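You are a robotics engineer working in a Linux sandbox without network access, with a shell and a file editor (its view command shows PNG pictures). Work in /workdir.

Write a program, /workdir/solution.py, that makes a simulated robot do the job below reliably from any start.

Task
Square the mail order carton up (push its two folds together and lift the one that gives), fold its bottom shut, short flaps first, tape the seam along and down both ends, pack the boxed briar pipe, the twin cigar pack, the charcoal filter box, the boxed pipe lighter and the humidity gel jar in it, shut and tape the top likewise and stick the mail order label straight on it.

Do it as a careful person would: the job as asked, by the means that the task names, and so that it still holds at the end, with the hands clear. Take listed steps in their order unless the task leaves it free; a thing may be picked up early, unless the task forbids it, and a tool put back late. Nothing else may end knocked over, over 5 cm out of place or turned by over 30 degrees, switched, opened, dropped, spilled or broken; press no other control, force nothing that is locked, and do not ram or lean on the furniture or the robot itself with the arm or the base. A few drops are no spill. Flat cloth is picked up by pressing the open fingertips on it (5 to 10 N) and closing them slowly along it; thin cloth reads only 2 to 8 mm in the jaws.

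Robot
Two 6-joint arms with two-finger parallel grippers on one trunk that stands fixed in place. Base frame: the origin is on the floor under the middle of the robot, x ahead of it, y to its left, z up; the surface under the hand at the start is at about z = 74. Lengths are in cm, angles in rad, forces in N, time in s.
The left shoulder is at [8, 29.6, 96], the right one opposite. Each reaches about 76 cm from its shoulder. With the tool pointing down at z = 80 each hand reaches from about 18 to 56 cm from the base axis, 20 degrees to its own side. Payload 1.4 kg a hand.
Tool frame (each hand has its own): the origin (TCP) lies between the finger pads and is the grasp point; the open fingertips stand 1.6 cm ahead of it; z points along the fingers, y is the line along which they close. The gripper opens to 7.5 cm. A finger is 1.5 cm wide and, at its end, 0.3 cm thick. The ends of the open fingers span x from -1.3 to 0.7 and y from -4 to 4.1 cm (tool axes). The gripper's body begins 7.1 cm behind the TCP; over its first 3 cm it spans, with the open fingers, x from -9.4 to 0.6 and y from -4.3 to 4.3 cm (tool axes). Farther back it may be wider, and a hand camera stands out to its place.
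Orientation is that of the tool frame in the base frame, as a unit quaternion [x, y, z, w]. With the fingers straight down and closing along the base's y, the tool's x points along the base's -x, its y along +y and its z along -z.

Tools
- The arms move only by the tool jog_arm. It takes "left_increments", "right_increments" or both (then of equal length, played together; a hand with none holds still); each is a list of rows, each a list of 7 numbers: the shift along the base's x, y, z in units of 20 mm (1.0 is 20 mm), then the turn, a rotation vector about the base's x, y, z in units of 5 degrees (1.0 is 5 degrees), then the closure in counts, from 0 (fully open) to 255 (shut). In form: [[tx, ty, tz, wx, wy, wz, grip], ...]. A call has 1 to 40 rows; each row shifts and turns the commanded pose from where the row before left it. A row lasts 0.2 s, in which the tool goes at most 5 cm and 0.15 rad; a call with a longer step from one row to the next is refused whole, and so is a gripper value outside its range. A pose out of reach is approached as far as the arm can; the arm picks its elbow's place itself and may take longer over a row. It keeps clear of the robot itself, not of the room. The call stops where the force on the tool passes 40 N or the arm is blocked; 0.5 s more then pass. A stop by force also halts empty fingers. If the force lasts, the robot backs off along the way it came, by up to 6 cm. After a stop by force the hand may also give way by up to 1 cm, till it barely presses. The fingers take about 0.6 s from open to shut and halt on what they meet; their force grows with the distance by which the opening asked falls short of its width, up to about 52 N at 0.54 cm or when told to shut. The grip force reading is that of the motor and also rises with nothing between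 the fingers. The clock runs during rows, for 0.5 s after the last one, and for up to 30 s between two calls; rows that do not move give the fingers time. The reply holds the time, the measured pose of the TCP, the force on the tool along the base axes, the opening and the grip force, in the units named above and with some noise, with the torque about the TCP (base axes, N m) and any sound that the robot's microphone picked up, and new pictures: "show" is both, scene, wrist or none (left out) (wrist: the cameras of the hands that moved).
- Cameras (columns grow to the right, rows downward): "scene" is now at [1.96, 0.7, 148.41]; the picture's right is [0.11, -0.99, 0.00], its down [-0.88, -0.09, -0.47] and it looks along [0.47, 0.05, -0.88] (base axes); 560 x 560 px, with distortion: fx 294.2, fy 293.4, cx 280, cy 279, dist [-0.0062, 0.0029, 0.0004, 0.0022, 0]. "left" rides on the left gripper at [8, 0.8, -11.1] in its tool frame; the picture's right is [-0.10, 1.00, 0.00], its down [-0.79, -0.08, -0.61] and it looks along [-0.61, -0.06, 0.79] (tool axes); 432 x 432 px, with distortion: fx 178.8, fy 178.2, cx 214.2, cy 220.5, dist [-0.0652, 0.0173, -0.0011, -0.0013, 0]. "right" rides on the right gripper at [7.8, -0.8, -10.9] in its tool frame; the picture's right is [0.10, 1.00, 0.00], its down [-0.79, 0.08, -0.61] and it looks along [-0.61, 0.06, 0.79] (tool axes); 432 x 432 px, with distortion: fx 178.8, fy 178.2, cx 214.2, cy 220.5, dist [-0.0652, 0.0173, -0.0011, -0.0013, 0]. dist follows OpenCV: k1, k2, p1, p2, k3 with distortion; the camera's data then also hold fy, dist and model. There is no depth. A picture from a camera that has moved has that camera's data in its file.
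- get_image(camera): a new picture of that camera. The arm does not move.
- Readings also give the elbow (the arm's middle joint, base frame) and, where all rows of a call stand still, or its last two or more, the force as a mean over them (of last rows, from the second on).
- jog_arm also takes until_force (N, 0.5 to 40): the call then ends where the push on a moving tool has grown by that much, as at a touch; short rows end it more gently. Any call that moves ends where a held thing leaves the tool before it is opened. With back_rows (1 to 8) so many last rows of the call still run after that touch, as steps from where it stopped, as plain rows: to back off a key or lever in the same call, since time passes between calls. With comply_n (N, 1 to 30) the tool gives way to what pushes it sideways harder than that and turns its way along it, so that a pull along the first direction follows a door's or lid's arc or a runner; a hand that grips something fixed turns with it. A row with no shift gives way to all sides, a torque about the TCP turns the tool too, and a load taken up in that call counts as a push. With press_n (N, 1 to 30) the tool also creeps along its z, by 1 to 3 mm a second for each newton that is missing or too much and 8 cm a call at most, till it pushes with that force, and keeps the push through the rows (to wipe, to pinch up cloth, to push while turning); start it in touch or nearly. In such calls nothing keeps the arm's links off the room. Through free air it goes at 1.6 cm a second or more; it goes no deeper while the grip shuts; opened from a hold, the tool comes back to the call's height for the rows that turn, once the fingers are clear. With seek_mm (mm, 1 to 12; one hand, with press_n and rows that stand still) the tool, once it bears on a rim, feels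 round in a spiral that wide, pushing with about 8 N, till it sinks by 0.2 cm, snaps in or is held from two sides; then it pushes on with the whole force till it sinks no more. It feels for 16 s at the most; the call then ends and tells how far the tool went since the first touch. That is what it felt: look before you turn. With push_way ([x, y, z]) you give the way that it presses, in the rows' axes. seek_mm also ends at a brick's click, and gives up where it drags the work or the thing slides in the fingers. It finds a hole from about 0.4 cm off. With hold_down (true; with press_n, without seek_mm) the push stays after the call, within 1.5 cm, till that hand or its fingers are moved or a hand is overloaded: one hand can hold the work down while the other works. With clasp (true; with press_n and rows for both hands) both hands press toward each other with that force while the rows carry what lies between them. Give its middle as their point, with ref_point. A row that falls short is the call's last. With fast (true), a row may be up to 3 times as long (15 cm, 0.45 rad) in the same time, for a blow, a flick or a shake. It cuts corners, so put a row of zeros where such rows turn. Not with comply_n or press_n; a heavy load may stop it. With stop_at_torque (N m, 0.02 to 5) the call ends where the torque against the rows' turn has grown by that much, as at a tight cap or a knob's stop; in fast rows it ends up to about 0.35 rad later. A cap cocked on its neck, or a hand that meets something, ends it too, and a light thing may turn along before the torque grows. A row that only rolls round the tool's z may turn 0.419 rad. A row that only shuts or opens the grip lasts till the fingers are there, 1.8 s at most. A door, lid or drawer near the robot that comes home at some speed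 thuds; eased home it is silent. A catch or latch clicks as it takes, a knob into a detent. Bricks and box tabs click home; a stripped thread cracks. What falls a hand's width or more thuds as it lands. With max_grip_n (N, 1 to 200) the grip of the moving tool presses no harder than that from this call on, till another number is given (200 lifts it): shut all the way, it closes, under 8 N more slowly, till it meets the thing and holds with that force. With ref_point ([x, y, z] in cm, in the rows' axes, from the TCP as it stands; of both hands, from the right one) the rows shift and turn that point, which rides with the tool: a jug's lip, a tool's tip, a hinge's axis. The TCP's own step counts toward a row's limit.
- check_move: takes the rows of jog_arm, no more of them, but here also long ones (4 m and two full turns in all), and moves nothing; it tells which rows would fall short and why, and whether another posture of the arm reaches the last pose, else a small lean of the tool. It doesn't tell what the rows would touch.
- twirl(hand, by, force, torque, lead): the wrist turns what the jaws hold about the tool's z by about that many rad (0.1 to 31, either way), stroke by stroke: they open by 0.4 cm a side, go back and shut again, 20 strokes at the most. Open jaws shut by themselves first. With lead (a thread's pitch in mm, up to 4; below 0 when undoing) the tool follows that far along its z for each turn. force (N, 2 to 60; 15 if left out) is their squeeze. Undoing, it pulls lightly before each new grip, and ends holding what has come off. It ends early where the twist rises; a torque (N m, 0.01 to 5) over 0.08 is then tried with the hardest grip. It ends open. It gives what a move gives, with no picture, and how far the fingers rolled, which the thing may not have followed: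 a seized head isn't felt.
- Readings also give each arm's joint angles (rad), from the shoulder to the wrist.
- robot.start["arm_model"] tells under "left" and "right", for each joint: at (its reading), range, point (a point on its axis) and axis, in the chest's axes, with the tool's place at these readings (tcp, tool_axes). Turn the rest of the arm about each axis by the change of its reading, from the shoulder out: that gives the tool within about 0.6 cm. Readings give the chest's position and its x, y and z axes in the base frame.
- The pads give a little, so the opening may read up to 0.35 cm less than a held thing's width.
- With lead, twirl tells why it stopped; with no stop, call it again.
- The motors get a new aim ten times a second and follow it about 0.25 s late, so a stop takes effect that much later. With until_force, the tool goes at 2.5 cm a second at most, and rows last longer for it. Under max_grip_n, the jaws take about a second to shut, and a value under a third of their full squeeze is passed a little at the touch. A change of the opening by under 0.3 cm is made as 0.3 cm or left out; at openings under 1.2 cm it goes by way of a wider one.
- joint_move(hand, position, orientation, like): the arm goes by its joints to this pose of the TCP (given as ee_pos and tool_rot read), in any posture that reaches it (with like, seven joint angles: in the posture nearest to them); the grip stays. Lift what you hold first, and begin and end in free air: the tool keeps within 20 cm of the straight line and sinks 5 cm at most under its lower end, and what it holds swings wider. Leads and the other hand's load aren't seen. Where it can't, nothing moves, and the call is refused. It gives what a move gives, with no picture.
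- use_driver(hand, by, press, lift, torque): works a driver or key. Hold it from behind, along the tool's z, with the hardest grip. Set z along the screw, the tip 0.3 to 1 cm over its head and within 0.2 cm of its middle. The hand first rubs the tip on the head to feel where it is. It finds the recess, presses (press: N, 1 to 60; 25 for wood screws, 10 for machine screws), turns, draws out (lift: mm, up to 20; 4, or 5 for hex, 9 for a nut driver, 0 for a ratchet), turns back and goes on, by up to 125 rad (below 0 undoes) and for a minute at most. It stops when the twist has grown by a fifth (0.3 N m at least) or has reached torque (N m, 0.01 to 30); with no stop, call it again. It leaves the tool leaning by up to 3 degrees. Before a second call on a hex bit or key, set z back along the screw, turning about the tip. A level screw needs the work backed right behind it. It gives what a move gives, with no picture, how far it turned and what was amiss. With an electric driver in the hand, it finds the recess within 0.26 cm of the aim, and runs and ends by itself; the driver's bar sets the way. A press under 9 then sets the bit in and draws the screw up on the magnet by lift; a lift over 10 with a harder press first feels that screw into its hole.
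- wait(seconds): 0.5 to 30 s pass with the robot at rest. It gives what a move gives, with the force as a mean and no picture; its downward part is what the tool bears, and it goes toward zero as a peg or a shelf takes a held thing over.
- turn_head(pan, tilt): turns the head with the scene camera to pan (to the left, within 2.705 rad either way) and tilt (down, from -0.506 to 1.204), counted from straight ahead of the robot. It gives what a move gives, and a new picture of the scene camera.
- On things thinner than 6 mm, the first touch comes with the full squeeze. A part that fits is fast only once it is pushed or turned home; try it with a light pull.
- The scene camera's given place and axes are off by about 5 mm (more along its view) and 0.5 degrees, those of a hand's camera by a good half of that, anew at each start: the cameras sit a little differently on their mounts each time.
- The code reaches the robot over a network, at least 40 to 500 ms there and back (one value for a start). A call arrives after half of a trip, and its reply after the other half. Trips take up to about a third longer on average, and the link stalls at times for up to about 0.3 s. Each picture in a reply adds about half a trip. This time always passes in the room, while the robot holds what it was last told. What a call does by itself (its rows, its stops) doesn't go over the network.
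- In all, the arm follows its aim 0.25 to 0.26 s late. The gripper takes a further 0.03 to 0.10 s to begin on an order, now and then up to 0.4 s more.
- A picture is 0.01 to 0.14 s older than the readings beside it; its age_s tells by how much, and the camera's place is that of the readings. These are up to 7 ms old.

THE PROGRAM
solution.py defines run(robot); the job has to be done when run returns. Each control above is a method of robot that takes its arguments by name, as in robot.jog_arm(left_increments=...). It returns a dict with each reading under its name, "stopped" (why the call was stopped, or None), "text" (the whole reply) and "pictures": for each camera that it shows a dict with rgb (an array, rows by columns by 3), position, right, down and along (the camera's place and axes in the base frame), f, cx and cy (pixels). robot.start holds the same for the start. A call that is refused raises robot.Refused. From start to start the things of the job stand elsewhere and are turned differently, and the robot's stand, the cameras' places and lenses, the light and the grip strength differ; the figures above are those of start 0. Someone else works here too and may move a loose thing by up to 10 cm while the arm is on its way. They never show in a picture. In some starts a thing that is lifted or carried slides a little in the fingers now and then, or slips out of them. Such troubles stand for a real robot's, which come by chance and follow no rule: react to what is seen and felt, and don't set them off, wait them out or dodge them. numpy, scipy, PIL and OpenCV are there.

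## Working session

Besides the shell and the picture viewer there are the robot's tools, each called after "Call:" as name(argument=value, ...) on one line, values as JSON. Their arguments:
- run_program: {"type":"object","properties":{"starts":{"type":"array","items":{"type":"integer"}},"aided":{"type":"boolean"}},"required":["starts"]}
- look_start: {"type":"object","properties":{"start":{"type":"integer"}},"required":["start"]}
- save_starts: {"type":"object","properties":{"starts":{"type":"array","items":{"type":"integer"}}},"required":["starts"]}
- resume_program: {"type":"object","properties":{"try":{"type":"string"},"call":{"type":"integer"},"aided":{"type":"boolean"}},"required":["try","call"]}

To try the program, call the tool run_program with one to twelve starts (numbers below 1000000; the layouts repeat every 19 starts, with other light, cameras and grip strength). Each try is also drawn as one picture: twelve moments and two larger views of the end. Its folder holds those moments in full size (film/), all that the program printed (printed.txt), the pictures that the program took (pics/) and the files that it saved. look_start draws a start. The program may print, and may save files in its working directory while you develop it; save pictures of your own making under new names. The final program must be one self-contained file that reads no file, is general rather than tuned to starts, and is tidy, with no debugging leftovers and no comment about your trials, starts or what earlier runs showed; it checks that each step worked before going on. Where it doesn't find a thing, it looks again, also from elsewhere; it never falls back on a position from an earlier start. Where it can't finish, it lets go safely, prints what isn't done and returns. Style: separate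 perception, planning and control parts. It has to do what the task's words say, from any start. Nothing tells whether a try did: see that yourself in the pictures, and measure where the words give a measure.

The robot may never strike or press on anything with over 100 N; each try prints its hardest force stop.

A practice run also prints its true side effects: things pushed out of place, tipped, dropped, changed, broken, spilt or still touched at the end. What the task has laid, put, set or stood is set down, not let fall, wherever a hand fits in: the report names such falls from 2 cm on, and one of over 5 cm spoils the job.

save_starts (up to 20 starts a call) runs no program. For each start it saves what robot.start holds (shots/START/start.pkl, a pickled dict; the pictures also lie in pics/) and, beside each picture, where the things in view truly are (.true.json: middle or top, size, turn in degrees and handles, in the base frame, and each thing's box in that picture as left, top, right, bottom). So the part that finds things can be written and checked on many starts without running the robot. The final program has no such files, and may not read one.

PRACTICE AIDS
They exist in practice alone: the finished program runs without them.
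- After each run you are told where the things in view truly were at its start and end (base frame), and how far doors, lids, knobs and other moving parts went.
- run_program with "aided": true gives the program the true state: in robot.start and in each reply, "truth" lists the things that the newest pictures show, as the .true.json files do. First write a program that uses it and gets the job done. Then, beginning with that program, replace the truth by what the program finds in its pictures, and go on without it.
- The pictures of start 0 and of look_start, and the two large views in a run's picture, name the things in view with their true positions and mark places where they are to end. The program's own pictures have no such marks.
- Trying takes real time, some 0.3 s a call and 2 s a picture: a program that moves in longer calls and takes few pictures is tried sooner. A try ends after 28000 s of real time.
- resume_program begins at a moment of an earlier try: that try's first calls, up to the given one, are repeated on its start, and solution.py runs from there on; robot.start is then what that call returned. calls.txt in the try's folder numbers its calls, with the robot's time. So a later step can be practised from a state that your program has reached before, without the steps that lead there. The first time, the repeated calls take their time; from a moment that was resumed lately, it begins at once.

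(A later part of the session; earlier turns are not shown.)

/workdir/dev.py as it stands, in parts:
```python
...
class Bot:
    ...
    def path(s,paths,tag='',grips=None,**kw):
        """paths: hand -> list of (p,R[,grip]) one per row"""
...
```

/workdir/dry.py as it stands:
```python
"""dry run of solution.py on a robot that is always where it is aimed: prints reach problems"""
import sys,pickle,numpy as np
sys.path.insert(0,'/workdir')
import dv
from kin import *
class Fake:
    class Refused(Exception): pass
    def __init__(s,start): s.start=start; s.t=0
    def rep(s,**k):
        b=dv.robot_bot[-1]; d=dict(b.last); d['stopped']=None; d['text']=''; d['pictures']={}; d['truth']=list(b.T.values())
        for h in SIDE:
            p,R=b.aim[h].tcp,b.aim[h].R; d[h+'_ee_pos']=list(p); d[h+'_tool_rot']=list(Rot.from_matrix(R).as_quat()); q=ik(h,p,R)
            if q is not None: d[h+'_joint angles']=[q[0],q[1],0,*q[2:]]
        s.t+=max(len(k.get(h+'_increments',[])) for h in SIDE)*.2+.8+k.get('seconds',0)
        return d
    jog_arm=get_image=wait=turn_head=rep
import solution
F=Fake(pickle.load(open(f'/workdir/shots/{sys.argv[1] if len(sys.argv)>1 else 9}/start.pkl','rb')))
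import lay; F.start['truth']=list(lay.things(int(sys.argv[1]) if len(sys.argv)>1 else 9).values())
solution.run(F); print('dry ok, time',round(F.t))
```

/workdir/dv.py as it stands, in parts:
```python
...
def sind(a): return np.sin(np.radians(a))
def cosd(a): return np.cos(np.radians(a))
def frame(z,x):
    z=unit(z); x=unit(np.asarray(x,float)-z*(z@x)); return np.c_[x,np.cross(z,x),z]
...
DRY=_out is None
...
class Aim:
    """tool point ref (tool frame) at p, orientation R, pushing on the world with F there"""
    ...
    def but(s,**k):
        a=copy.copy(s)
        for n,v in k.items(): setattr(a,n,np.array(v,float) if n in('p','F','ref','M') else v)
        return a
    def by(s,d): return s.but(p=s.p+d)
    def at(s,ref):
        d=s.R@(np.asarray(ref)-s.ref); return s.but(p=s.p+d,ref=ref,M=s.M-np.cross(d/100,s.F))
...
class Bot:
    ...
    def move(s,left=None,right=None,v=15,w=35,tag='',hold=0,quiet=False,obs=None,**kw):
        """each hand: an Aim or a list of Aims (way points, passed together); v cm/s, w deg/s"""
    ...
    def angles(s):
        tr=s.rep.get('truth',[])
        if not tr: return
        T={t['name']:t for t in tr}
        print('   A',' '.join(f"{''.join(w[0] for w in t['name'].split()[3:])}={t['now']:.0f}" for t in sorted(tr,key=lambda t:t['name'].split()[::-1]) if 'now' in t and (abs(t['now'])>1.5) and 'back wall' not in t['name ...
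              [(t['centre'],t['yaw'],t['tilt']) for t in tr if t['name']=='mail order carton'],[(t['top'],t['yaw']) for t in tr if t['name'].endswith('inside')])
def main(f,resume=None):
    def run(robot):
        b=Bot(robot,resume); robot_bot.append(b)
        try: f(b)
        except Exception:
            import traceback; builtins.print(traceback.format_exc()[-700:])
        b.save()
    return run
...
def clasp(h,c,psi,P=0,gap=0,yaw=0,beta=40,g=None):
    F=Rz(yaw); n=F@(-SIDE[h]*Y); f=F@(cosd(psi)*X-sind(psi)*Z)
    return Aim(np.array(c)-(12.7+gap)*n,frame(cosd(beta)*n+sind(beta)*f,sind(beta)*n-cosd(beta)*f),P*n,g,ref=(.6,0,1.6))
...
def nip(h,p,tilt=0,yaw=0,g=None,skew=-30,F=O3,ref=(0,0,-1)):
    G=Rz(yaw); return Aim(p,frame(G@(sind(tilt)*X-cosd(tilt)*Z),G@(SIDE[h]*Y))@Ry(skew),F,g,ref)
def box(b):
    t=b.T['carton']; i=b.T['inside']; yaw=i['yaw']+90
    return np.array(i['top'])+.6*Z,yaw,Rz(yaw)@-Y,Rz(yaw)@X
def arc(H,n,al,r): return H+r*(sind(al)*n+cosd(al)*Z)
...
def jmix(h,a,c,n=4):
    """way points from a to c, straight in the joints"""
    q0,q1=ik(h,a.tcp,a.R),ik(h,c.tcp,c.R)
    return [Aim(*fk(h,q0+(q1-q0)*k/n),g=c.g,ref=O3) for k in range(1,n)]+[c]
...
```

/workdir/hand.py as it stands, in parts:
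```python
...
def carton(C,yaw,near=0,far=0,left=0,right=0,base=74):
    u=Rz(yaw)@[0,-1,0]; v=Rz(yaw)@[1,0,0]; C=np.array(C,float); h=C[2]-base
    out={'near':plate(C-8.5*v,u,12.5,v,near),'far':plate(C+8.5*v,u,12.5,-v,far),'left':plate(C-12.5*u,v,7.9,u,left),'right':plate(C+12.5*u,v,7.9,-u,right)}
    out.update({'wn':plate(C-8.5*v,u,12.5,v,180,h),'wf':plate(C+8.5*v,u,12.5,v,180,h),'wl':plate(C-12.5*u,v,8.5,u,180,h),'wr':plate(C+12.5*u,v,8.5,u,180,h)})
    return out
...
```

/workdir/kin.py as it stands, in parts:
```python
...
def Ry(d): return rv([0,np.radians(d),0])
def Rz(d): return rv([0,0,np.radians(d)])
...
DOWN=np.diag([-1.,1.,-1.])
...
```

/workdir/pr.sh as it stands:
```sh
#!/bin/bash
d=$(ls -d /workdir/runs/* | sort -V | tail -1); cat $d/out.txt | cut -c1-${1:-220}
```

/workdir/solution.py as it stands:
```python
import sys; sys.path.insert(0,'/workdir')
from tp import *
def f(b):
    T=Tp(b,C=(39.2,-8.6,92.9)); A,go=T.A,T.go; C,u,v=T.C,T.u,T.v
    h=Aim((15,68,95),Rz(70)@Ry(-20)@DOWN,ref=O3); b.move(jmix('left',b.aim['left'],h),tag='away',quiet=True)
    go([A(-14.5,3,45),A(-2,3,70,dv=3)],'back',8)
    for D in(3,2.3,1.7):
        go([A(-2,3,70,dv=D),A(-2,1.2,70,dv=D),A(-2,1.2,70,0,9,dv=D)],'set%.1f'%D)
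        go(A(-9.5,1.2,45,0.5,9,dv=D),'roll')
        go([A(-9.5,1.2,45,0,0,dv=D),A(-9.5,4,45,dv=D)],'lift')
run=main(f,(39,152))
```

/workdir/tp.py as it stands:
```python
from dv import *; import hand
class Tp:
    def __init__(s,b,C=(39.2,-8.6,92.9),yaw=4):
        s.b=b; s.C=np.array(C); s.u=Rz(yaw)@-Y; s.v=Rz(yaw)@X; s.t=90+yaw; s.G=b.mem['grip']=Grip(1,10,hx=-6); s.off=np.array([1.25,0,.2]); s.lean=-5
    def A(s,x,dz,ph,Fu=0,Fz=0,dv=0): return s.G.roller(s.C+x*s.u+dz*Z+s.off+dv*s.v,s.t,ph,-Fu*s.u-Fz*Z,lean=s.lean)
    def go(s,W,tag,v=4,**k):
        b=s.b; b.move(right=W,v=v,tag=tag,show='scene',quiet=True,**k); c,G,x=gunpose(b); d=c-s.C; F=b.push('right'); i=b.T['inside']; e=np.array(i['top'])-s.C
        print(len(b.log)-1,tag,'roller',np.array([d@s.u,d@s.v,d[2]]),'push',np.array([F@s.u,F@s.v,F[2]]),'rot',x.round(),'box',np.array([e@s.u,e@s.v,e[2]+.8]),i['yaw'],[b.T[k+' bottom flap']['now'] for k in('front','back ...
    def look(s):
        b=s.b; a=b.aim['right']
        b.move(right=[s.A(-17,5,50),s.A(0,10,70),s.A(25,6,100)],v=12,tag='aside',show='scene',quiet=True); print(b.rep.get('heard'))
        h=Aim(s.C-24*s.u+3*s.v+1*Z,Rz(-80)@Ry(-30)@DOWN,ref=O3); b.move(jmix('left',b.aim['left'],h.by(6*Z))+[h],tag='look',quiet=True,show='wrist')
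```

```bash
cd /workdir && cat >> dv.py <<'EOF'
class Bx:
    """upright carton: C = middle of the upper rim"""
    def __init__(s,C,yaw): s.C=np.array(C,float); s.yaw=yaw; s.u=Rz(yaw)@-Y; s.v=Rz(yaw)@X
    def P(s,u,v,z=0): return s.C+u*s.u+v*s.v+z*Z
    def D(s,u,v,z=0): return u*s.u+v*s.v+z*Z
    def near(s,al,g=None,D=0,out=0,skew=-73,r=6.3,m=1):
        a=nip('left',arc(s.P(-11.2-out,-8.5),s.v,al,r),-al,s.yaw,g,skew=skew,ref=O3)
        return a.but(F=-D*Z,M=-m*D*.01*(8.5-r*sind(al))*s.u)
    def bridge(s,h,ut,v,z,F=0,tilt=53,slew=0,g=255):
        n=-s.u if h=='right' else s.u; n=Rz(slew)@n
        return Aim(s.P(ut,v,z),frame(sind(tilt)*n-cosd(tilt)*Z,-Z),-F*Z,g,ref=(.6,0,1.6)).at((5.2,0,-4.5)).but(M=O3)
    def obs(s,**k):
        import hand; return hand.carton(s.C,s.yaw,**k)
EOF
cat > s5.py <<'EOF'
from dv import *; from kv import ikv; import builtins; P=builtins.print
xs=np.arange(32,56,2.); ys=np.arange(-20,12,2.); G=np.stack(np.meshgrid(xs,ys,indexing='ij'),-1); G=np.concatenate([G,0*G[...,:1]],-1)
def M(h,aims): return np.min([ikv(h,G+a.tcp,a.R)[1] for a in aims],0)
def show(m,t):
    P(t); P('    '+''.join('%4d'%y for y in ys))
    for x,r in zip(xs,m): P('%3d '%x+''.join('%4d'%(100*v) if v>0 else '   .' for v in r))
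if __name__=='__main__':
  for yaw,sk in((10,-73),(55,-73),(55,-55)):
    show(M('left',[Bx((0,0,z),yaw).near(al,skew=sk) for z in(92.7,84.3) for al in((0,30,60,72) if yaw<20 else (60,72))]),f'near {yaw} {sk}')
  show(M('right',[Bx((0,0,z),10).bridge('right',ut,3,dz) for z in(92.7,84.3) for ut,dz in((-7.6,0),(-7.6,5),(8,5))]),'bridge')
EOF
python3 s5.py; cat runs/028_start9/solution.py runs/035_start9/solution.py
```

```text
near 10 -73
     -20 -18 -16 -14 -12 -10  -8  -6  -4  -2   0   2   4   6   8  10
 32   19  17  15  13  13  14  13   9   6   4   3   4   0   .   .   .
 34   25  23  21  21  21  23  19  15  12   8   5   7   .   .   .   .
 36   31  29  28  28  29  27  22  17  11   7   5   7   .   .   .   .
 38   38  36  35  34  30  25  20  15  10   7   5   7   .   .   .   .
 40   44  40  36  32  28  23  18  14   9   6   5   7   .   .   .   .
 42   42  38  34  30  26  21  17  13   9   6   5   6   .   .   .   .
 44   40  36  32  28  24  20  16  12   8   6   5   .   .   .   .   .
 46   38  34  30  26  22  18  15  11   7   5   5   .   .   .   .   .
 48   36  32  29  25  21  17  14  10   7   5   5   .   .   .   .   .
 50   34  30  27  23  20  16  13   9   7   5   6   .   .   .   .   .
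 52   32  29  25  22  19  15  12   9   6   5   .   .   .   .   .   .
 54   31  27  24  21  17  14  11   8   6   5   .   .   .   .   .   .
near 55 -73
     -20 -18 -16 -14 -12 -10  -8  -6  -4  -2   0   2   4   6   8  10
 32    .   .   .   .   .   .   .   .   .   .   .   .   .   .   .   .
 34    .   .   .   .   .   .   .   .   .   .   .   .   .   .   .   .
 36    .   .   .   .   .   .   .   .   .   .   .   .   .   .   .   .
 38    2   .   .   .   .   .   .   .   .   .   .   .   .   .   .   .
 40    5   .   .   .   .   .   .   .   .   .   .   .   .   .   .   .
 42    8   2   .   .   .   .   .   .   .   .   .   .   .   .   .   .
 44   11   6   1   .   .   .   .   .   .   .   .   .   .   .   .   .
 46   15  10   5   0   .   .   .   .   .   .   .   .   .   .   .   .
 48   19  14   9   5   0   .   .   .   .   .   .   .   .   .   .   .
 50   23  18  14   9   5   1   .   .   .   .   .   .   .   .   .   .
 52   27  23  19  14  10   7   3   0   .   .   .   .   .   .   .   .
 54   32  28  23  19  16  12   9   6   3   1   .   .   .   .   .   .
near 55 -55
     -20 -18 -16 -14 -12 -10  -8  -6  -4  -2   0   2   4   6   8  10
 32   13   7   1   .   .   .   .   .   .   .   .   .   .   .   .   .
 34   16  10   5   .   .   .   .   .   .   .   .   .   .   .   .   .
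 36   19  14   9   3   .   .   .   .   .   .   .   .   .   .   .   1
 38   22  18  13   8   3   .   .   .   .   .   .   .   .   .   .   8
 40   26  22  17  13   9   5   1   .   .   .   .   .   .   0   9  16
 42   30  26  22  18  14  10   7   4   2   1   0   1   4   9  18  24
 44   34  30  26  23  19  16  13  11   9   8   8  10  12  17  25  32
 46   39  35  31  28  25  22  19  17  16  16  16  17  20  25  32  34
 48   43  39  36  33  30  27  25  24  23  22  23  24  27  32  39  34
 50   48  44  41  38  35  33  31  30  29  29  30  31  34  38  40  34
 52   53  49  46  43  41  39  37  36  35  35  36  38  41  45  40  35
 54   58  55  52  49  47  45  43  42  41  42  42  44  47  45  40  35
bridge
     -20 -18 -16 -14 -12 -10  -8  -6  -4  -2   0   2   4   6   8  10
 32    .   .   .   .   1   9  17  25  33  41  49  55  62  67  69  71
 34    .   .   .   .   .   6  14  22  29  37  44  51  57  62  66  70
 36    .   .   .   .   .   3  10  18  25  32  39  45  51  56  61  63
 38    .   .   .   .   .   .   6  13  20  27  33  39  45  50  54  45
 40    .   .   .   .   .   .   1   8  14  21  27  33  38  42  40  15
 42    .   .   .   .   .   .   .   1   7  14  20  25  30  31   .   .
 44    .   .   .   .   .   .   .   .   .   4  10  15  12   .   .   .
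 46    .   .   .   .   .   .   .   .   .   .   .   .   .   .   .   .
 48    .   .   .   .   .   .   .   .   .   .   .   .   .   .   .   .
 50    .   .   .   .   .   .   .   .   .   .   .   .   .   .   .   .
 52    .   .   .   .   .   .   .   .   .   .   .   .   .   .   .   .
 54    .   .   .   .   .   .   .   .   .   .   .   .   .   .   .   .
import sys; sys.path.insert(0,'/workdir')
from dv import *
def f(b):
    C=np.array([36.7,5.15,92.7]); yaw=-6; u=Rz(yaw)@-Y; v=Rz(yaw)@X
    def look(): b.pic('scene'); b.angles()
    a=nip('left',C+8.6*v-8.5*u+8.5*Z,2,yaw,g=60,skew=-45)
    b.move([b.aim['left'].by(7*Z),a.by(4*Z-4*u).but(R=Ry(-12)@a.R),a],b.aim['right'].by(6*Z+3*u),v=12,tag='in')
    b.move(a.but(g=255),hold=4,tag='shut',show='scene'); b.angles()
    # carry to the middle
    C=np.array([38,-1,92.7]); yaw=0; u=-Y; v=X
    a=nip('left',C+8.6*v-8.5*u+8.5*Z,2,yaw,skew=-45)
    b.move([b.aim['left'].by(Z),a.by(Z),a],b.aim['right'].by(6*u),v=8,tag='carry',show='scene'); b.angles()
    Cn,yw,u,v=box(b)
    if not DRY: C=Cn; yaw=yw
    else: u=-Y; v=X
    H=C+12.6*u
    def arc(H,n,al,r): return H+r*(sind(al)*n+cosd(al)*Z)
    def nor(n,al): return cosd(al)*n-sind(al)*Z
    def A(al,P,r=6.8): return fork('right',arc(H,-u,al,r),P*nor(-u,al),yaw=yaw,psi=80,tilt=np.interp(al,[80,135],[40,18]))
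    def anc(n,al,P): return a.but(F=-n*P*cosd(al)*(al<90))
    b.move(right=[A(-20,0,12),A(-20,0,7.5)],tag='pre')
    for al in(20,50,90,115,140):
        b.move(anc(-u,al,4),A(al,4),v=5,tag=f's{al}',show='scene',quiet=True); b.show('right'); b.angles()
    b.move(right=[A(110,1),A(80,0),A(30,0,11)],tag='off',show='scene'); b.angles()
    H=C-8.6*v+6*u+.3*Z
    def N(al,P,r=6.8): return Aim(arc(H,v,al,r),Rz(yaw+20)@Ry(-25)@DOWN,P*nor(v,al),255,ref=(-.5,0,1.6))
    b.move(right=[N(-10,0,13),N(-22,0,7.5)],tag='pre')
    for al in(20,45,70,90,110):
        b.move(anc(v,al,6),N(al,6),v=5,tag=f'n{al}',show='scene',quiet=True); b.show('right'); b.angles()
    b.move(right=[N(70,0),N(30,0,8)],tag='off',show='scene'); b.angles()
run=main(f,(27,74))
import sys; sys.path.insert(0,'/workdir')
from dv import *; import hand
def f(b):
    C=np.array([38.2,-1.0,92.7]); yaw=0; u=-Y; v=X
    def far(al,g=None,D=0,out=0,up=0):
        a=Aim(arc(C+8.5*v+11.2*u+.2*Z,-v,al,6.5),clasp('right',O3,90-al,yaw=yaw,beta=25).R,-D*Z,g,ref=O3,M=(D>0)*.05*(8.5-6.5*sind(al))*u)
        return a.by(out*u+up*Z)
    W=[far(50),far(45,up=1.5)]; C=np.array([39,-7.5,92.7]); yaw=4; u=Rz(yaw)@-Y; v=Rz(yaw)@X
    b.move(b.aim['left'].by(2*Z),W+[far(45,up=1.5),far(50),far(80,D=5)],v=6,tag='carry',show='scene'); b.angles()
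    if not DRY: C,yaw,u,v=box(b)
    def near(al,g=None,D=0,out=0,up=0):
        return nip('left',arc(C-8.5*v-11.2*u+.2*Z,v,al,6.3),-al,yaw,g,skew=-73,F=-D*Z,ref=O3).but(M=-(D>0)*.05*(8.5-6.3*sind(al))*u).by(-out*u+up*Z)
    K=hand.carton(C,yaw,left=90,right=90,far=75)
    b.move([near(0,60,out=3,up=8),near(0,out=5)],tag='to',obs=K); b.move(near(0),tag='in',show='scene')
    b.move(near(0,255),hold=4,tag='shut')
    b.move([near(12,D=4),near(40,D=5),near(62,D=5)],v=5,tag='near',show='scene'); b.angles()
    b.move([near(35),near(33,150)],v=6,hold=2,quiet=True)
    HN=C-8.5*v-6*u+.2*Z
    def N(al,P,r=6.5,d=0,g=80):
        w=7.5*(1-g/255)
        return nip('left',arc(HN,v,al,r)-d*nor(v,al),0,yaw,g,skew=-35,F=P*nor(v,al),ref=(0,-w/2,1.6))
    b.move([near(33,out=5),near(10,out=4,up=6),N(25,0,10,1.5),N(32,0,7,1.5)],tag='fork',show='scene'); b.angles()
    b.move([N(32,1,7),N(45,5,7),N(58,9,6.8),N(75,10,6.4)],v=6,tag='near',show='scene'); b.angles()
    a=N(90,10,6).at(TIP); b.move([N(85,10,6.1),a.but(F=-20*Z,M=O3)],[far(80,D=5),far(80,D=0)],v=6,tag='both',show='scene'); b.angles()
    b.move(right=far(80,210),hold=3,quiet=True)
    b.move(right=far(80,out=6),v=6,tag='out',show='scene'); b.angles(); b.show('left')
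run=main(f,(34,111))
```

```bash
cd /workdir && python3 - <<'EOF'
import re
s=open('dv.py').read()
if 'def far(s' not in s:
    s=s.replace("    def bridge(s,","""    def far(s,al,g=None,D=0,out=0,beta=25,r=6.5,m=1):
        return Aim(arc(s.P(11.2+out,8.5),-s.v,al,r),clasp('right',O3,90-al,yaw=s.yaw,beta=beta).R,-D*Z,g,ref=O3,M=m*D*.01*(8.5-r*sind(al))*s.u)
    def bridge(s,""")
    open('dv.py','w').write(s)
EOF
cat > s6.py <<'EOF'
from s5 import *
ZS=(92.7,84.3)
for yaw in(0,10):
    show(M('right',[Bx((0,0,z),yaw).far(al,out=o) for z in ZS for al,o in((0,5),(0,0),(30,0),(60,0),(74,0),(45,5))]),f'far {yaw}')
show(M('left',[Bx((0,0,z),0).bridge('left',ut,-3,dz) for z in ZS for ut,dz in((7.6,0),(7.6,5),(-8,5))]),'bridge')
show(M('left',[Bx((0,0,z),5).near(al,skew=-58,out=o) for z in ZS for al,o in((0,5),(0,0),(30,0),(60,0),(72,0))]),'near 5 -58')
EOF
python3 s6.py
```

```text
far 0
     -20 -18 -16 -14 -12 -10  -8  -6  -4  -2   0   2   4   6   8  10
 32    .   .   .   .   .   .   0   9   .   .   .   .   .   .   .   .
 34    .   .   .   .   .   .   .   7   4   .   .   .   .   .   .   .
 36    .   .   .   .   .   .   .   4  11   5   0   .   .   .   .   .
 38    .   .   .   .   .   .   .   1  11  12   8   5   4   3   .   .
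 40    .   .   .   .   .   .   .   .   7  18  15  12  11   7   .   .
 42    .   .   .   .   .   .   .   .   1  13  22  20  18   9   0   .
 44    .   .   .   .   .   .   .   .   .   5  17  26  19  10   2   .
 46    .   .   .   .   .   .   .   .   .   .   8  21  20  12   3   .
 48    .   .   .   .   .   .   .   .   .   .   .   7  21  13   5   .
 50    .   .   .   .   .   .   .   .   .   .   .   .   .   5   6   .
 52    .   .   .   .   .   .   .   .   .   .   .   .   .   .   .   .
 54    .   .   .   .   .   .   .   .   .   .   .   .   .   .   .   .
far 10
     -20 -18 -16 -14 -12 -10  -8  -6  -4  -2   0   2   4   6   8  10
 32    .   .   .   .   .   .   .   .   .   .   8  12   8   6   5   5
 34    .   .   .   .   .   .   .   .   .   .   3  12  16  13  13  13
 36    .   .   .   .   .   .   .   .   .   .   .   6  16  21  20  18
 38    .   .   .   .   .   .   .   .   .   .   .   .   7  18  27  20
 40    .   .   .   .   .   .   .   .   .   .   .   .   .   7  17  23
 42    .   .   .   .   .   .   .   .   .   .   .   .   .   .   0  12
 44    .   .   .   .   .   .   .   .   .   .   .   .   .   .   .   .
 46    .   .   .   .   .   .   .   .   .   .   .   .   .   .   .   .
 48    .   .   .   .   .   .   .   .   .   .   .   .   .   .   .   .
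 50    .   .   .   .   .   .   .   .   .   .   .   .   .   .   .   .
 52    .   .   .   .   .   .   .   .   .   .   .   .   .   .   .   .
 54    .   .   .   .   .   .   .   .   .   .   .   .   .   .   .   .
bridge
     -20 -18 -16 -14 -12 -10  -8  -6  -4  -2   0   2   4   6   8  10
 32   60  77  90  89  84  79  75  72  69  67  66  66  63  53  42  30
 34   49  68  82  92  89  86  82  79  77  73  70  67  62  52  42  31
 36   33  56  73  86  87  84  81  78  75  72  69  66  60  51  41  32
 38    .  42  61  76  85  82  79  76  73  71  68  66  58  50  41  31
 40    .  18  47  64  78  80  77  75  72  70  67  64  56  48  39  30
 42    .   .  25  49  65  78  76  73  71  69  67  61  53  46  37  29
 44    .   .   .  27  49  64  75  72  70  68  64  57  50  43  35  26
 46    .   .   .   .  25  47  61  71  69  65  60  53  47  39  32  24
 48    .   .   .   .   .  19  42  57  65  60  55  49  42  35  28  20
 50    .   .   .   .   .   .   1  34  49  55  49  43  37  30  23  16
 52    .   .   .   .   .   .   .   .  19  38  43  37  31  24  17  10
 54    .   .   .   .   .   .   .   .   .   .  17  29  23  17   9   2
near 5 -58
     -20 -18 -16 -14 -12 -10  -8  -6  -4  -2   0   2   4   6   8  10
 32   23  20  18  15  13  12  13  15   0   .   .   .   .   .   .   .
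 34   21  18  16  14  13  13  14   7   .   .   .   .   .   .   .   .
 36   19  17  15  13  12  13  14   .   .   .   .   .   .   .   .   .
 38   18  15  14  13  13  13   0   .   .   .   .   .   .   .   .   .
 40   16  14  13  12  13   4   .   .   .   .   .   .   .   .   .   .
 42   15  14  13  12   8   .   .   .   .   .   .   .   .   .   .   .
 44   14  13  12  10   .   .   .   .   .   .   .   .   .   .   .   .
 46   13  13   .   .   .   .   .   .   .   .   .   .   .   .   .   .
 48    .   .   .   .   .   .   .   .   .   .   .   .   .   .   .   .
 50    .   .   .   .   .   .   .   .   .   .   .   .   .   .   .   .
 52    .   .   .   .   .   .   .   .   .   .   .   .   .   .   .   .
 54    .   .   .   .   .   .   .   .   .   .   .   .   .   .   .   .
```

```bash
cd /workdir && cat > s7.py <<'EOF'
from s5 import *
ZS=(92.7,84.3)
res=[]
for yaw in(0,5,10,15,20,25,30):
  for slew in(0,-10,-20):
    mb=M('right',[Bx((0,0,z),yaw).bridge('right',ut,3-slew*.12,dz,slew=slew) for z in ZS for ut,dz in((-7.4,0),(-7.4,4),(0,4))])
    for sk in(-55,-65,-75,-85):
        ml=M('left',[Bx((0,0,z),yaw).near(al,skew=sk,out=o) for z in ZS for al,o in((0,5),(0,0),(30,0),(60,0),(70,0))])
        m=np.minimum(mb,ml); i=np.unravel_index(m.argmax(),m.shape); res.append((round(m.max(),2),yaw,slew,sk,xs[i[0]],ys[i[1]],(m>.12).sum()))
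for s in(0,-10,-20):
    for r in sorted([r for r in res if r[2]==s],reverse=True)[:5]: P([float(x) for x in r])
EOF
python3 s7.py
```

```text
[0.32, 0.0, 0.0, -75.0, 32.0, -18.0, 39.0]
[0.31, 0.0, 0.0, -85.0, 42.0, -16.0, 46.0]
[0.29, 5.0, 0.0, -75.0, 36.0, -16.0, 43.0]
[0.28, 10.0, 0.0, -65.0, 34.0, -14.0, 38.0]
[0.27, 20.0, 0.0, -55.0, 32.0, -8.0, 33.0]
[0.39, 0.0, -10.0, -85.0, 44.0, -20.0, 60.0]
[0.38, 10.0, -10.0, -65.0, 32.0, -18.0, 67.0]
[0.38, 5.0, -10.0, -75.0, 36.0, -20.0, 64.0]
[0.37, 10.0, -10.0, -75.0, 40.0, -16.0, 63.0]
[0.37, 0.0, -10.0, -75.0, 32.0, -20.0, 47.0]
[0.46, 10.0, -20.0, -75.0, 42.0, -20.0, 77.0]
[0.45, 25.0, -20.0, -55.0, 34.0, -14.0, 99.0]
[0.45, 15.0, -20.0, -65.0, 36.0, -18.0, 86.0]
[0.44, 20.0, -20.0, -55.0, 32.0, -16.0, 99.0]
[0.44, 10.0, -20.0, -65.0, 32.0, -20.0, 79.0]
```

View /workdir/v/lay.png

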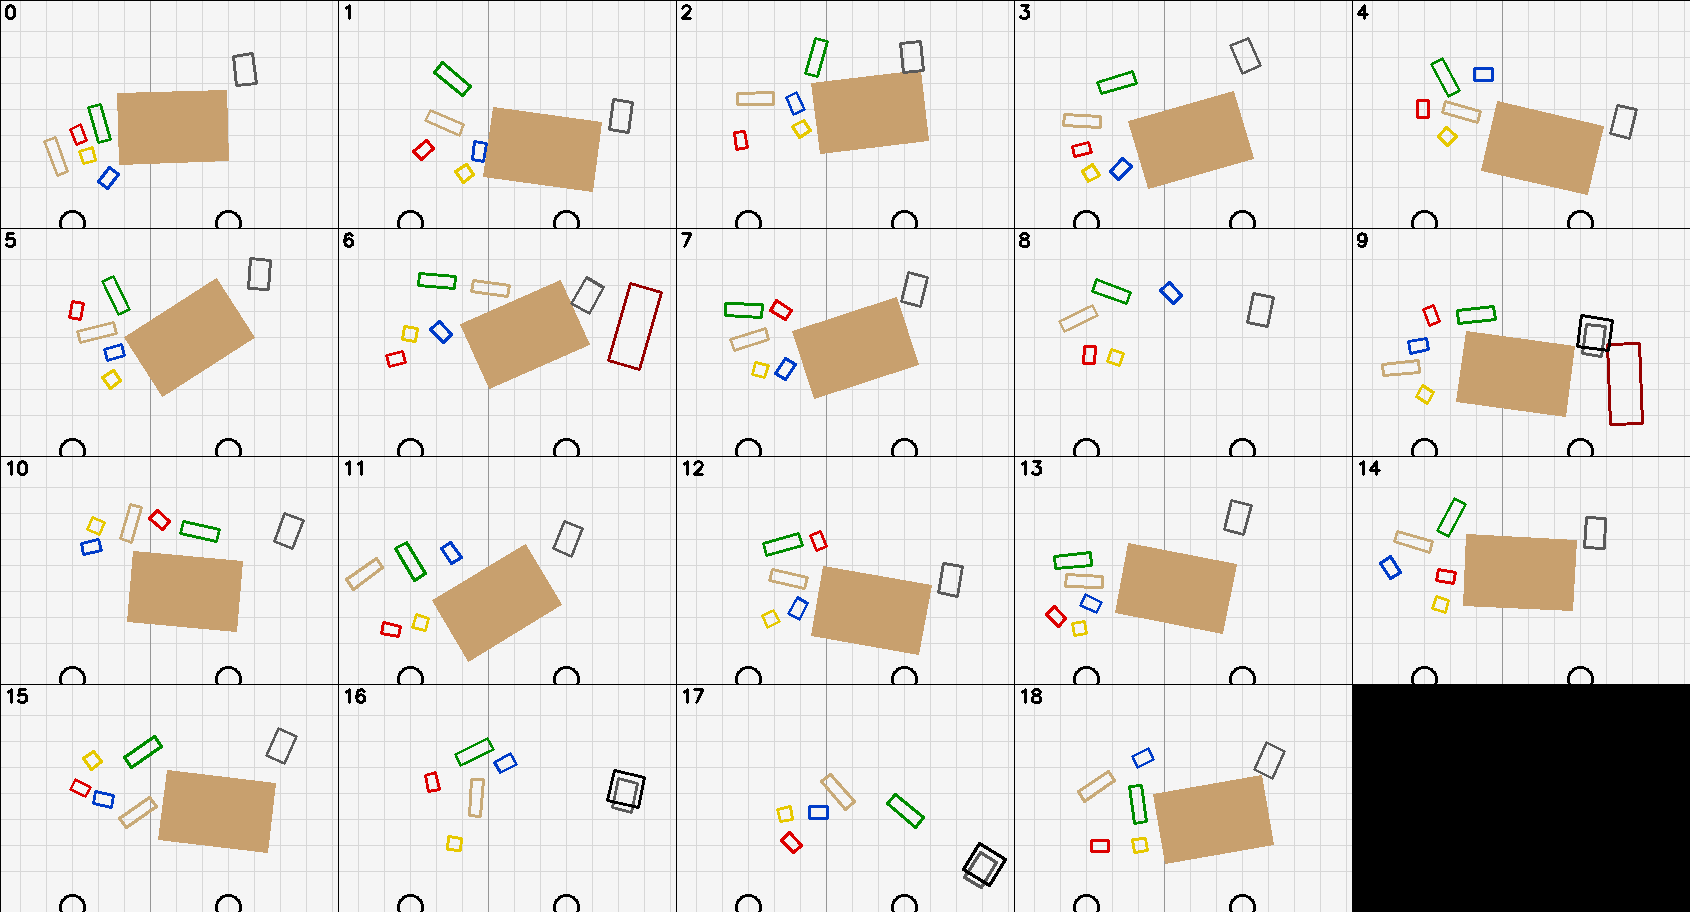

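```bash
cd /workdir && cat lay.py | head -50; cat cam.py
```

```text
import json,glob,cv2,numpy as np
from cam import rect
from kin import *
def things(i):
    T={}
    for f in sorted(glob.glob(f'/workdir/shots/{i}/pics/*.true.json')):
        for t in json.load(open(f))['things']: T[t['name']]=t
    return T
if __name__=='__main__':
  S=2.6; ims=[]
  def px(P): P=np.asarray(P); return np.c_[(58-P[...,1])*S,(92-P[...,0])*S].astype(np.int32)
  for i in range(19):
    T=things(i); im=np.full((int(88*S),int(130*S),3),245,np.uint8)
    for g in range(20,90,10): cv2.line(im,tuple(px([[g,58]])[0]),tuple(px([[g,-72]])[0]),(215,215,215))
    for g in range(-70,60,10): cv2.line(im,tuple(px([[4,g]])[0]),tuple(px([[92,g]])[0]),(215,215,215) if g else (150,150,150))
    for y in(30,-30): cv2.circle(im,tuple(px([[6,y]])[0]),12,(0,0,0),2)
    col={'pipe':(0,140,0),'cigar':(120,170,200),'filter':(200,60,0),'lighter':(0,0,220),'jar':(0,200,230),'label':(90,90,90),'gun':(0,0,150),'feeder':(0,0,0),'leaflet':(200,0,200)}
    for n,t in T.items():
        if n=='mail order carton':
            c=np.array(t['centre'])+Rz(t['yaw'])@[8.5,0,0]; cv2.fillPoly(im,[px(rect(c,[42,27],t['yaw']))],(110,160,200))
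        elif 'mail order carton' not in n:
            k=n.split()[-1]; k={'pack':'cigar','box':'filter'}.get(k,k); cv2.polylines(im,[px(rect(t['centre'],t['size'],t['yaw']))],True,col[k],2)
    cv2.putText(im,str(i),(4,18),0,.6,(0,0,0),2); cv2.rectangle(im,(0,0),im.shape[1::-1],(0,0,0)); ims.append(im)
  ims.append(ims[0]*0)
  cv2.imwrite('v/a.png',np.vstack([np.hstack(ims[k:k+5]) for k in range(0,20,5)]))
import numpy as np, cv2
from kin import *
class Cam:
    def __init__(s,p):
        s.rgb=p['rgb']; s.t=np.array(p['position'],float)
        M=np.array([p['right'],p['down'],p['along']],float).T; u,_,v=np.linalg.svd(M); s.R=u@v
        s.K=np.array([[p['f'],0,p['cx']],[0,p.get('fy',p['f']),p['cy']],[0,0,1.]]); s.d=np.array(p.get('dist',np.zeros(5)),float)
    def proj(s,P):
        P=np.asarray(P,float); X=(P.reshape(-1,3)-s.t)@s.R; x,y=X[:,0]/X[:,2],X[:,1]/X[:,2]; r=x*x+y*y; k1,k2,p1,p2,k3=s.d
        g=1+k1*r+k2*r*r+k3*r**3
        u=x*g+2*p1*x*y+p2*(r+2*x*x); v=y*g+p1*(r+2*y*y)+2*p2*x*y
        return np.c_[u*s.K[0,0]+s.K[0,2],v*s.K[1,1]+s.K[1,2]].reshape(P.shape[:-1]+(2,))
    def ray(s,uv):
        uv=np.asarray(uv,float); n=cv2.undistortPointsIter(uv.reshape(-1,1,2),s.K,s.d,None,None,(3,20,1e-6)).reshape(-1,2)
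        return (np.c_[n,np.ones(len(n))]@s.R.T).reshape(uv.shape[:-1]+(3,))
    def onz(s,uv,z):
        d=s.ray(uv); return s.t+d*((z-s.t[2])/d[...,2:3])
    def ortho(s,z,x0,x1,y0,y1,res=0.1):
        xs=np.arange(x1,x0,-res); ys=np.arange(y1,y0,-res); X,Y=np.meshgrid(xs,ys,indexing='ij')
        uv=s.proj(np.stack([X,Y,np.full_like(X,z)],-1)).astype(np.float32)
        return cv2.remap(s.rgb,uv[...,0],uv[...,1],cv2.INTER_CUBIC)
def rect(c,size,yaw,z=None):
    R=Rz(yaw); c=np.array(c,float); 
    if z is not None: c[2]=z
    return np.array([c+R@[a*size[0]/2,b*size[1]/2,0] for a,b in((-1,-1),(1,-1),(1,1),(-1,1))])
def draw(im,uv,sc=1,col=(255,0,255),closed=True):
    cv2.polylines(im,[np.round(((np.asarray(uv)+.5)*sc-.5)*8).astype(np.int32)],closed,col,1,cv2.LINE_AA,3)
```

```bash
cd /workdir && cat >> dv.py <<'EOF'
def ramp(B,al,u,F,tilt,s_=None,g=255,d=0):
    """finger's outer face draws the far flap toward the robot; s_ = how far up the finger the flap's edge lies"""
    R=frame(sind(tilt)*B.v-cosd(tilt)*Z,B.u); n=-cosd(tilt+15)*B.v-sind(tilt+15)*Z
    sg=np.sign(R[:,1]@n)
    return Aim(arc(B.P(u,8.5),-B.v,al,8.5)-d*n,R,F*n,g,ref=(-.3,sg*(.3+.27*s_),1.6-s_))
def seen(b,B):
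    if DRY: return B
    C,yaw,_,_=box(b); return Bx(C,yaw)
EOF
cat > solution.py <<'EOF'
import sys; sys.path.insert(0,'/workdir')
from dv import *; import hand
def f(b):
    B=Bx((38,-12,92.7),10)
    a=nip('left',B.P(-8.5,8.6,8.5),2,B.yaw,skew=-45)
    b.move([b.aim['left'].by(Z),a.by(Z),a],b.aim['right'].by(np.array([0,-22,4])),v=8,tag='carry',show='scene'); b.angles()
    b.move(a.but(g=120),hold=3,quiet=True)
    b.move([a.by(B.D(-6,0,4)),B.near(0,60,out=7,skew=-70).by(3*Z)],tag='over',show='scene'); b.angles()
    B=seen(b,B); K=B.obs(left=70,right=70)
    N=lambda *a,**k:B.near(*a,skew=-70,**k)
    b.move([N(0,out=5),N(0)],v=8,tag='in'); b.move(N(0,255),hold=4,tag='shut',show='scene'); b.angles()
    Br=lambda ut,z,F=0:B.bridge('right',ut,4.4,z,F,slew=-10)
    b.move(right=[*jmix('right',b.aim['right'],Br(8,12)),Br(-7.4,9),Br(-7.4,4)],tag='bridge',show='both',obs=K); b.angles()
    b.move(right=Br(-7.4,1.5,6),v=5,tag='press',show='scene'); b.angles()
    b.move(right=Br(-7.4,0,9),v=5,tag='press',show='both'); b.angles()
    for al in(20,40,55):
        b.move(N(al,D=5),v=5,tag=f'n{al}',show='scene'); b.angles()
    b.move(right=[Br(-7.4,4),Br(-6,12)],v=8,tag='off',show='scene'); b.angles()
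    b.move(N(72,D=5),v=5,tag='n72',show='scene'); b.angles()
    W=lambda *a,**k:ramp(B,*a,**k)
    b.move(right=[*jmix('right',b.aim['right'],W(0,5,0,35,3,d=2).by(4*Z)),W(0,5,0,35,3,d=2)],tag='ramp',show='scene'); b.angles()
    for al,F,t,s in((10,8,35,3),(30,10,35,3),(50,10,30,2.5),(70,9,30,1.5),(90,9,30,1.5)):
        b.move(right=W(al,5,F,t,s),v=5,tag=f'f{al}',show='scene'); b.angles()
run=main(f,(28,84))
EOF
python3 dry.py
```

```text
!! margin carry right 13 22 -0.18 [ 37.9 -31.  107.1] [-0.28, 0.19, 1.31, 1.71, 0.86, -1.94]
!! margin bridge right 0 16 -0.17 [ 38.9 -29.8 107. ] [-0.24, 0.22, 1.27, 1.71, 0.83, -1.89]
dry ok, time 42
```

```bash
cd /workdir && python3 - <<'EOF'
s=open('solution.py').read()
s=s.replace("""    b.move([b.aim['left'].by(Z),a.by(Z),a],b.aim['right'].by(np.array([0,-22,4])),v=8""","""    b.move(right=jmix('right',b.aim['right'],Aim((36,-40,98),Rz(50)@Ry(-45)@DOWN,ref=O3)),tag='aside')
    b.move([b.aim['left'].by(Z),a.by(Z),a],v=8""")
open('solution.py','w').write(s)
EOF
python3 dry.py
```

```text
!! margin bridge right 8 17 -0.12 [ 43.7 -20.  106.1] [-0.02, 0.46, 1.05, 1.65, 0.65, -1.6]
!! obs bridge right 1.3 ('body', 'far', 16) 17
dry ok, time 43
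```

Call:
resume_program(try="runs/028_start9", call=84, aided=true)

```text
start 9: the program ran to its end; ended at 291 s after 20 calls; force stops 0; side effects: wc carton back bottom is still touched; wc carton front bottom is still touched; picture: runs/045_start9/film.png
truly, at the start (base frame, cm): mail order carton middle [37.0, 3.4, 74.2], turned -98.0 degrees; boxed briar pipe middle [58.5, 10.2, 75.9], turned -84.0 degrees; mail order carton inside top [32.6, 4.0, 82.8], turned -98.0 degrees; twin cigar pack middle [38.0, 39.1, 75.3], turned -84.0 degrees; charcoal filter box middle [46.7, 32.5, 75.7], turned 101.0 degrees; boxed pipe lighter middle [58.4, 27.5, 75.4], turned 21.0 degrees; humidity gel jar middle [27.9, 29.9, 75.9], turned -30.0 degrees; mail order label middle [48.9, -35.1, 81.5], turned -98.0 degrees; red tape gun middle [32.0, -47.0, 76.9], turned 2.0 degrees; label feeder middle [51.5, -35.4, 77.7], turned -98.0 degrees; mail order carton right wall middle [34.2, -17.4, 74.5], turned to 2.0 degrees (shut 90.0, open 0.0); mail order carton right bottom flap middle [25.2, -16.2, 74.5], turned to -0.0 degrees (shut 90.0, open 0.0); mail order carton back wall middle [34.7, -13.4, 75.2], turned to 178.0 degrees (shut 90.0, open 0.0); mail order carton back bottom flap middle [25.4, -12.1, 75.2], turned to 0.0 degrees (shut 90.0, open 0.0); mail order carton back top flap middle [44.0, -14.7, 75.2], turned to 0.0 degrees (shut 90.0, open 0.0)
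truly, at the end (base frame, cm): mail order carton middle [29.4, -13.0, 87.6], turned -83.0 degrees; boxed briar pipe middle [58.5, 10.2, 75.9], turned -84.0 degrees; twin cigar pack middle [37.5, 38.9, 75.3], turned -86.0 degrees; charcoal filter box middle [46.7, 32.5, 75.7], turned 101.0 degrees; boxed pipe lighter middle [58.4, 27.5, 75.4], turned 21.0 degrees; humidity gel jar middle [27.9, 29.9, 75.9], turned -30.0 degrees; mail order label middle [48.9, -35.1, 81.5], turned -98.0 degrees; mail order carton right bottom flap middle [39.2, -20.2, 92.3], turned to 90.0 degrees (shut 90.0, open 0.0); mail order carton left bottom flap middle [36.9, -3.6, 92.3], turned to 90.0 degrees (shut 90.0, open 0.0); mail order carton back bottom flap middle [42.4, -11.4, 92.7], turned to 90.3 degrees (shut 90.0, open 0.0); mail order carton left wall middle [36.4, 0.7, 87.6], turned to 89.6 degrees (shut 90.0, open 0.0); mail order carton front bottom flap middle [33.6, -12.4, 93.8], turned to 76.0 degrees (shut 90.0, open 0.0); mail order carton right wall middle [39.7, -24.5, 87.6], turned to 89.6 degrees (shut 90.0, open 0.0); mail order carton back wall middle [46.7, -10.8, 87.6], turned to 90.4 degrees (shut 90.0, open 0.0); mail order carton left top flap middle [36.4, 0.8, 78.7], turned to -1.1 degrees (shut 90.0, open 0.0); mail order carton right top flap middle [39.7, -24.4, 78.7], turned to 0.8 degrees (shut 90.0, open 0.0)
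truly, parts that move: mail order carton right wall turns from 90 (shut) to 0 (open) degrees: 2 at the start, 2 to 118.7 on the way, 89.6 at the end; mail order carton right bottom flap turns from 90 (shut) to 0 (open) degrees: -0 at the start, -0.3 to 153 on the way, 90 at the end; mail order carton back wall turns from 90 (shut) to 0 (open) degrees: 178 at the start, 61.3 to 178 on the way, 90.4 at the end; mail order carton back bottom flap turns from 90 (shut) to 0 (open) degrees: 0 at the start, -7.2 to 90.3 on the way, 90.3 at the end; mail order carton back top flap turns from 90 (shut) to 0 (open) degrees: 0 at the start, 0 to 1 on the way, 0.3 at the end; mail order carton left wall turns from 90 (shut) to 0 (open) degrees: 2 at the start, 2 to 118.7 on the way, 89.6 at the end; mail order carton left top flap turns from 90 (shut) to 0 (open) degrees: 0 at the start, -1.1 to 1.1 on the way, -1.1 at the end; mail order carton left bottom flap turns from 90 (shut) to 0 (open) degrees: 0 at the start, 0 to 134.6 on the way, 90 at the end
```

```bash
cd /workdir && ./pr.sh 200; python3 mont.py last scene 5 1.25 170,110,450,360 -15:
```

```text
#85 aside    t=248 r [ 36.3 -40.   97.9] err [ 0.3  0.  -0.1] r [-0.  0. -0.] push [-1. -0.  2.] w 7.5 
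#86 carry    t=251 l [ 45.   -2.5 102.1] err [ 0.  -0.3  0.9] r [-1. -1. -1.] push [ 0. -0. -2.] w 0.26 
   A lbf=74 rbf=85 lw=88 rw=88 [([29.5, -13.0, 87.6], -81.0, 90)] [([38.1, -11.6, 92.1], -81.0)]
#88 over     t=255 l [ 26.9   4.3 102. ] err [ 0.4 -0.2  0. ] r [ 1. -0.  1.] push [-2.  3.  3.] w 5.76 
   A lbf=74 rbf=85 lw=88 rw=88 [([29.5, -13.0, 87.6], -81.0, 90)] [([38.1, -11.6, 92.1], -81.0)]
#89 in       t=258 l [27.7 -1.8 98.6] err [-0.3  0.  -0.4] r [ 1. -0.  0.] push [-1.  2.  2.] w 5.76 
#90 shut     t=260 l [27.7 -1.9 98.7] err [-0.3 -0.  -0.3] r [ 1. -0.  0.] push [-1.  3.  2.] w 0.26 
   A lbf=74 rbf=85 lw=88 rw=88 [([29.6, -13.0, 87.6], -81.0, 90)] [([38.2, -11.6, 92.1], -81.0)]
!! margin bridge right 9 18 -0.07 [ 43.7 -19.7 106.1] [-0.01, 0.44, 1.08, 1.61, 0.65, -1.56]
STOP bridge right hand out of reach, approached as far as the arm can: row 10 (row 10: joint 4 at its end (1 is at the shoulder); short by 1.7 cm and 0.052 rad)
#91 bridge   t=262 r [ 43. -28. 104.] err [0. 0. 0.] r [0. 0. 0.] push [ 0.  0. -0.] w 0.0 right hand out of reach, approached as far as the 
   A lbf=74 rbf=85 lw=88 rw=88 [([29.6, -13.0, 87.6], -81.0, 90)] [([38.2, -11.6, 92.1], -81.0)]
!! margin press right 0 21 0.06 [ 43.4 -20.5 104.8] [-0.02, 0.37, 1.23, 1.48, 0.67, -1.49]
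#92 press    t=268 r [ 40.8 -13.3  92.7] err [-0.3 -2.1 -1.5] r [-4.  2. -3.] push [-1.  4. -3.] w 0.0 
   A lbf=98 rbf=81 lw=92 [([29.8, -12.9, 87.6], -80.0, 90)] [([38.3, -11.4, 92.1], -80.0)]
#93 press    t=269 r [ 40.6 -12.6  91.2] err [-0.6 -1.4 -1.5] r [-3.  2. -2.] push [-1.  2. -5.] w 0.0 
   A lbf=109 rbf=90 lw=92 [([29.8, -12.9, 87.6], -80.0, 90)] [([38.3, -11.4, 92.1], -80.0)]
#94 n20      t=271 l [29.5 -1.5 98. ] err [-0.6  0.  -0.7] r [1. 0. 0.] push [-2.  4. -2.] w 0.26 
   A fbf=21 lbf=110 rbf=90 lw=92 [([29.9, -12.9, 87.6], -80.0, 90)] [([38.4, -11.5, 92.1], -80.0)]
#95 n40      t=272 l [31.1 -1.2 96.9] err [-0.8  0.1 -0.7] r [ 1.  0. -1.] push [-0.  2. -2.] w 0.26 
   A fbf=41 lbf=110 rbf=90 lw=92 [([29.9, -12.9, 87.6], -81.0, 90)] [([38.5, -11.5, 92.1], -81.0)]
#96 n55      t=274 l [32.1 -1.  95.7] err [-1.   0.1 -0.6] r [ 1.  1. -1.] push [ 1.  1. -2.] w 0.26 
   A fbf=56 lbf=110 rbf=90 lw=92 [([29.9, -12.9, 87.6], -81.0, 90)] [([38.5, -11.5, 92.1], -81.0)]
#97 off      t=277 r [ 41.4 -12.6 104.7] err [0.  0.1 0. ] r [ 0.  0. -0.] push [ 0.  0. -0.] w 0.0 
   A fbf=57 lbf=86 rbf=89 lw=92 [([29.9, -12.9, 87.6], -81.0, 90)] [([38.5, -11.5, 92.1], -81.0)]
#98 n72      t=278 l [33.3 -1.1 94.4] err [-0.6 -0.2 -0.2] r [ 0. -0. -2.] push [ 2. -0. -0.] w 0.26 
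   A fbf=73 lbf=88 rbf=89 lw=92 [([30.6, -13.1, 87.6], -81.0, 90)] [([39.2, -11.7, 92.1], -81.0)]
#99 ramp     t=282 r [ 48.9 -15.  102.2] err [ 0.3 -0.  -0.5] r [ 0.  2. -0.] push [-1. -0.  2.] w 0.0 
   A fbf=73 lbf=88 rbf=89 lw=92 [([30.6, -13.1, 87.6], -81.0, 90)] [([39.2, -11.7, 92.1], -81.0)]
#100 f10      t=285 r [ 45.8 -15.5 101. ] err [-0. -0. -0.] r [ 1.  1. -0.] push [-4. -1. -6.] w 0.0 
   A bbf=14 fbf=73 lbf=88 rbf=89 lw=92 [([30.6, -13.1, 87.6], -81.0, 90)] [([39.2, -11.7, 92.1], -81.0)]
#101 f30      t=286 r [ 41.9 -16.1  98.7] err [-1.2 -0.2 -1.4] r [-0.  5.  0.] push [-5. -1. -5.] w 0.0 
   A bbf=47 fbf=73 lbf=89 rbf=89 lw=92 [([30.6, -13.1, 87.6], -81.0, 90)] [([39.1, -11.7, 92.1], -81.0)]
#102 f50      t=288 r [ 40.2 -16.7  97. ] err [-0.6 -0.4 -1.1] r [-1.  4. -0.] push [-7. -1. -4.] w 0.0 
   A bbf=64 fbf=74 lbf=89 rbf=89 ftf=3 lw=92 [([29.6, -13.1, 87.6], -82.0, 90)] [([38.2, -11.9, 92.1], -82.0)]
#103 f70      t=290 r [ 39.3 -16.9  95.6] err [-0.1 -0.4 -0. ] r [-1.  1. -0.] push [-5. -0. -6.] w 0.0 
   A bbf=73 fbf=75 lbf=89 rbf=89 ftf=3 lw=91 [([29.3, -13.0, 87.6], -83.0, 90)] [([37.9, -11.9, 92.1], -83.0)]
#104 f90      t=291 r [ 38.8 -17.2  93.5] err [-0.  -0.7  0.8] r [-1. -0. -1.] push [ -3.   0. -11.] w 0.0 
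   A bbf=90 fbf=76 lbf=90 rbf=90 ftf=2 lw=90 [([29.4, -13.0, 87.6], -83.0, 90)] [([38.0, -11.9, 92.1], -83.0)]
(936, 1750, 3)
```

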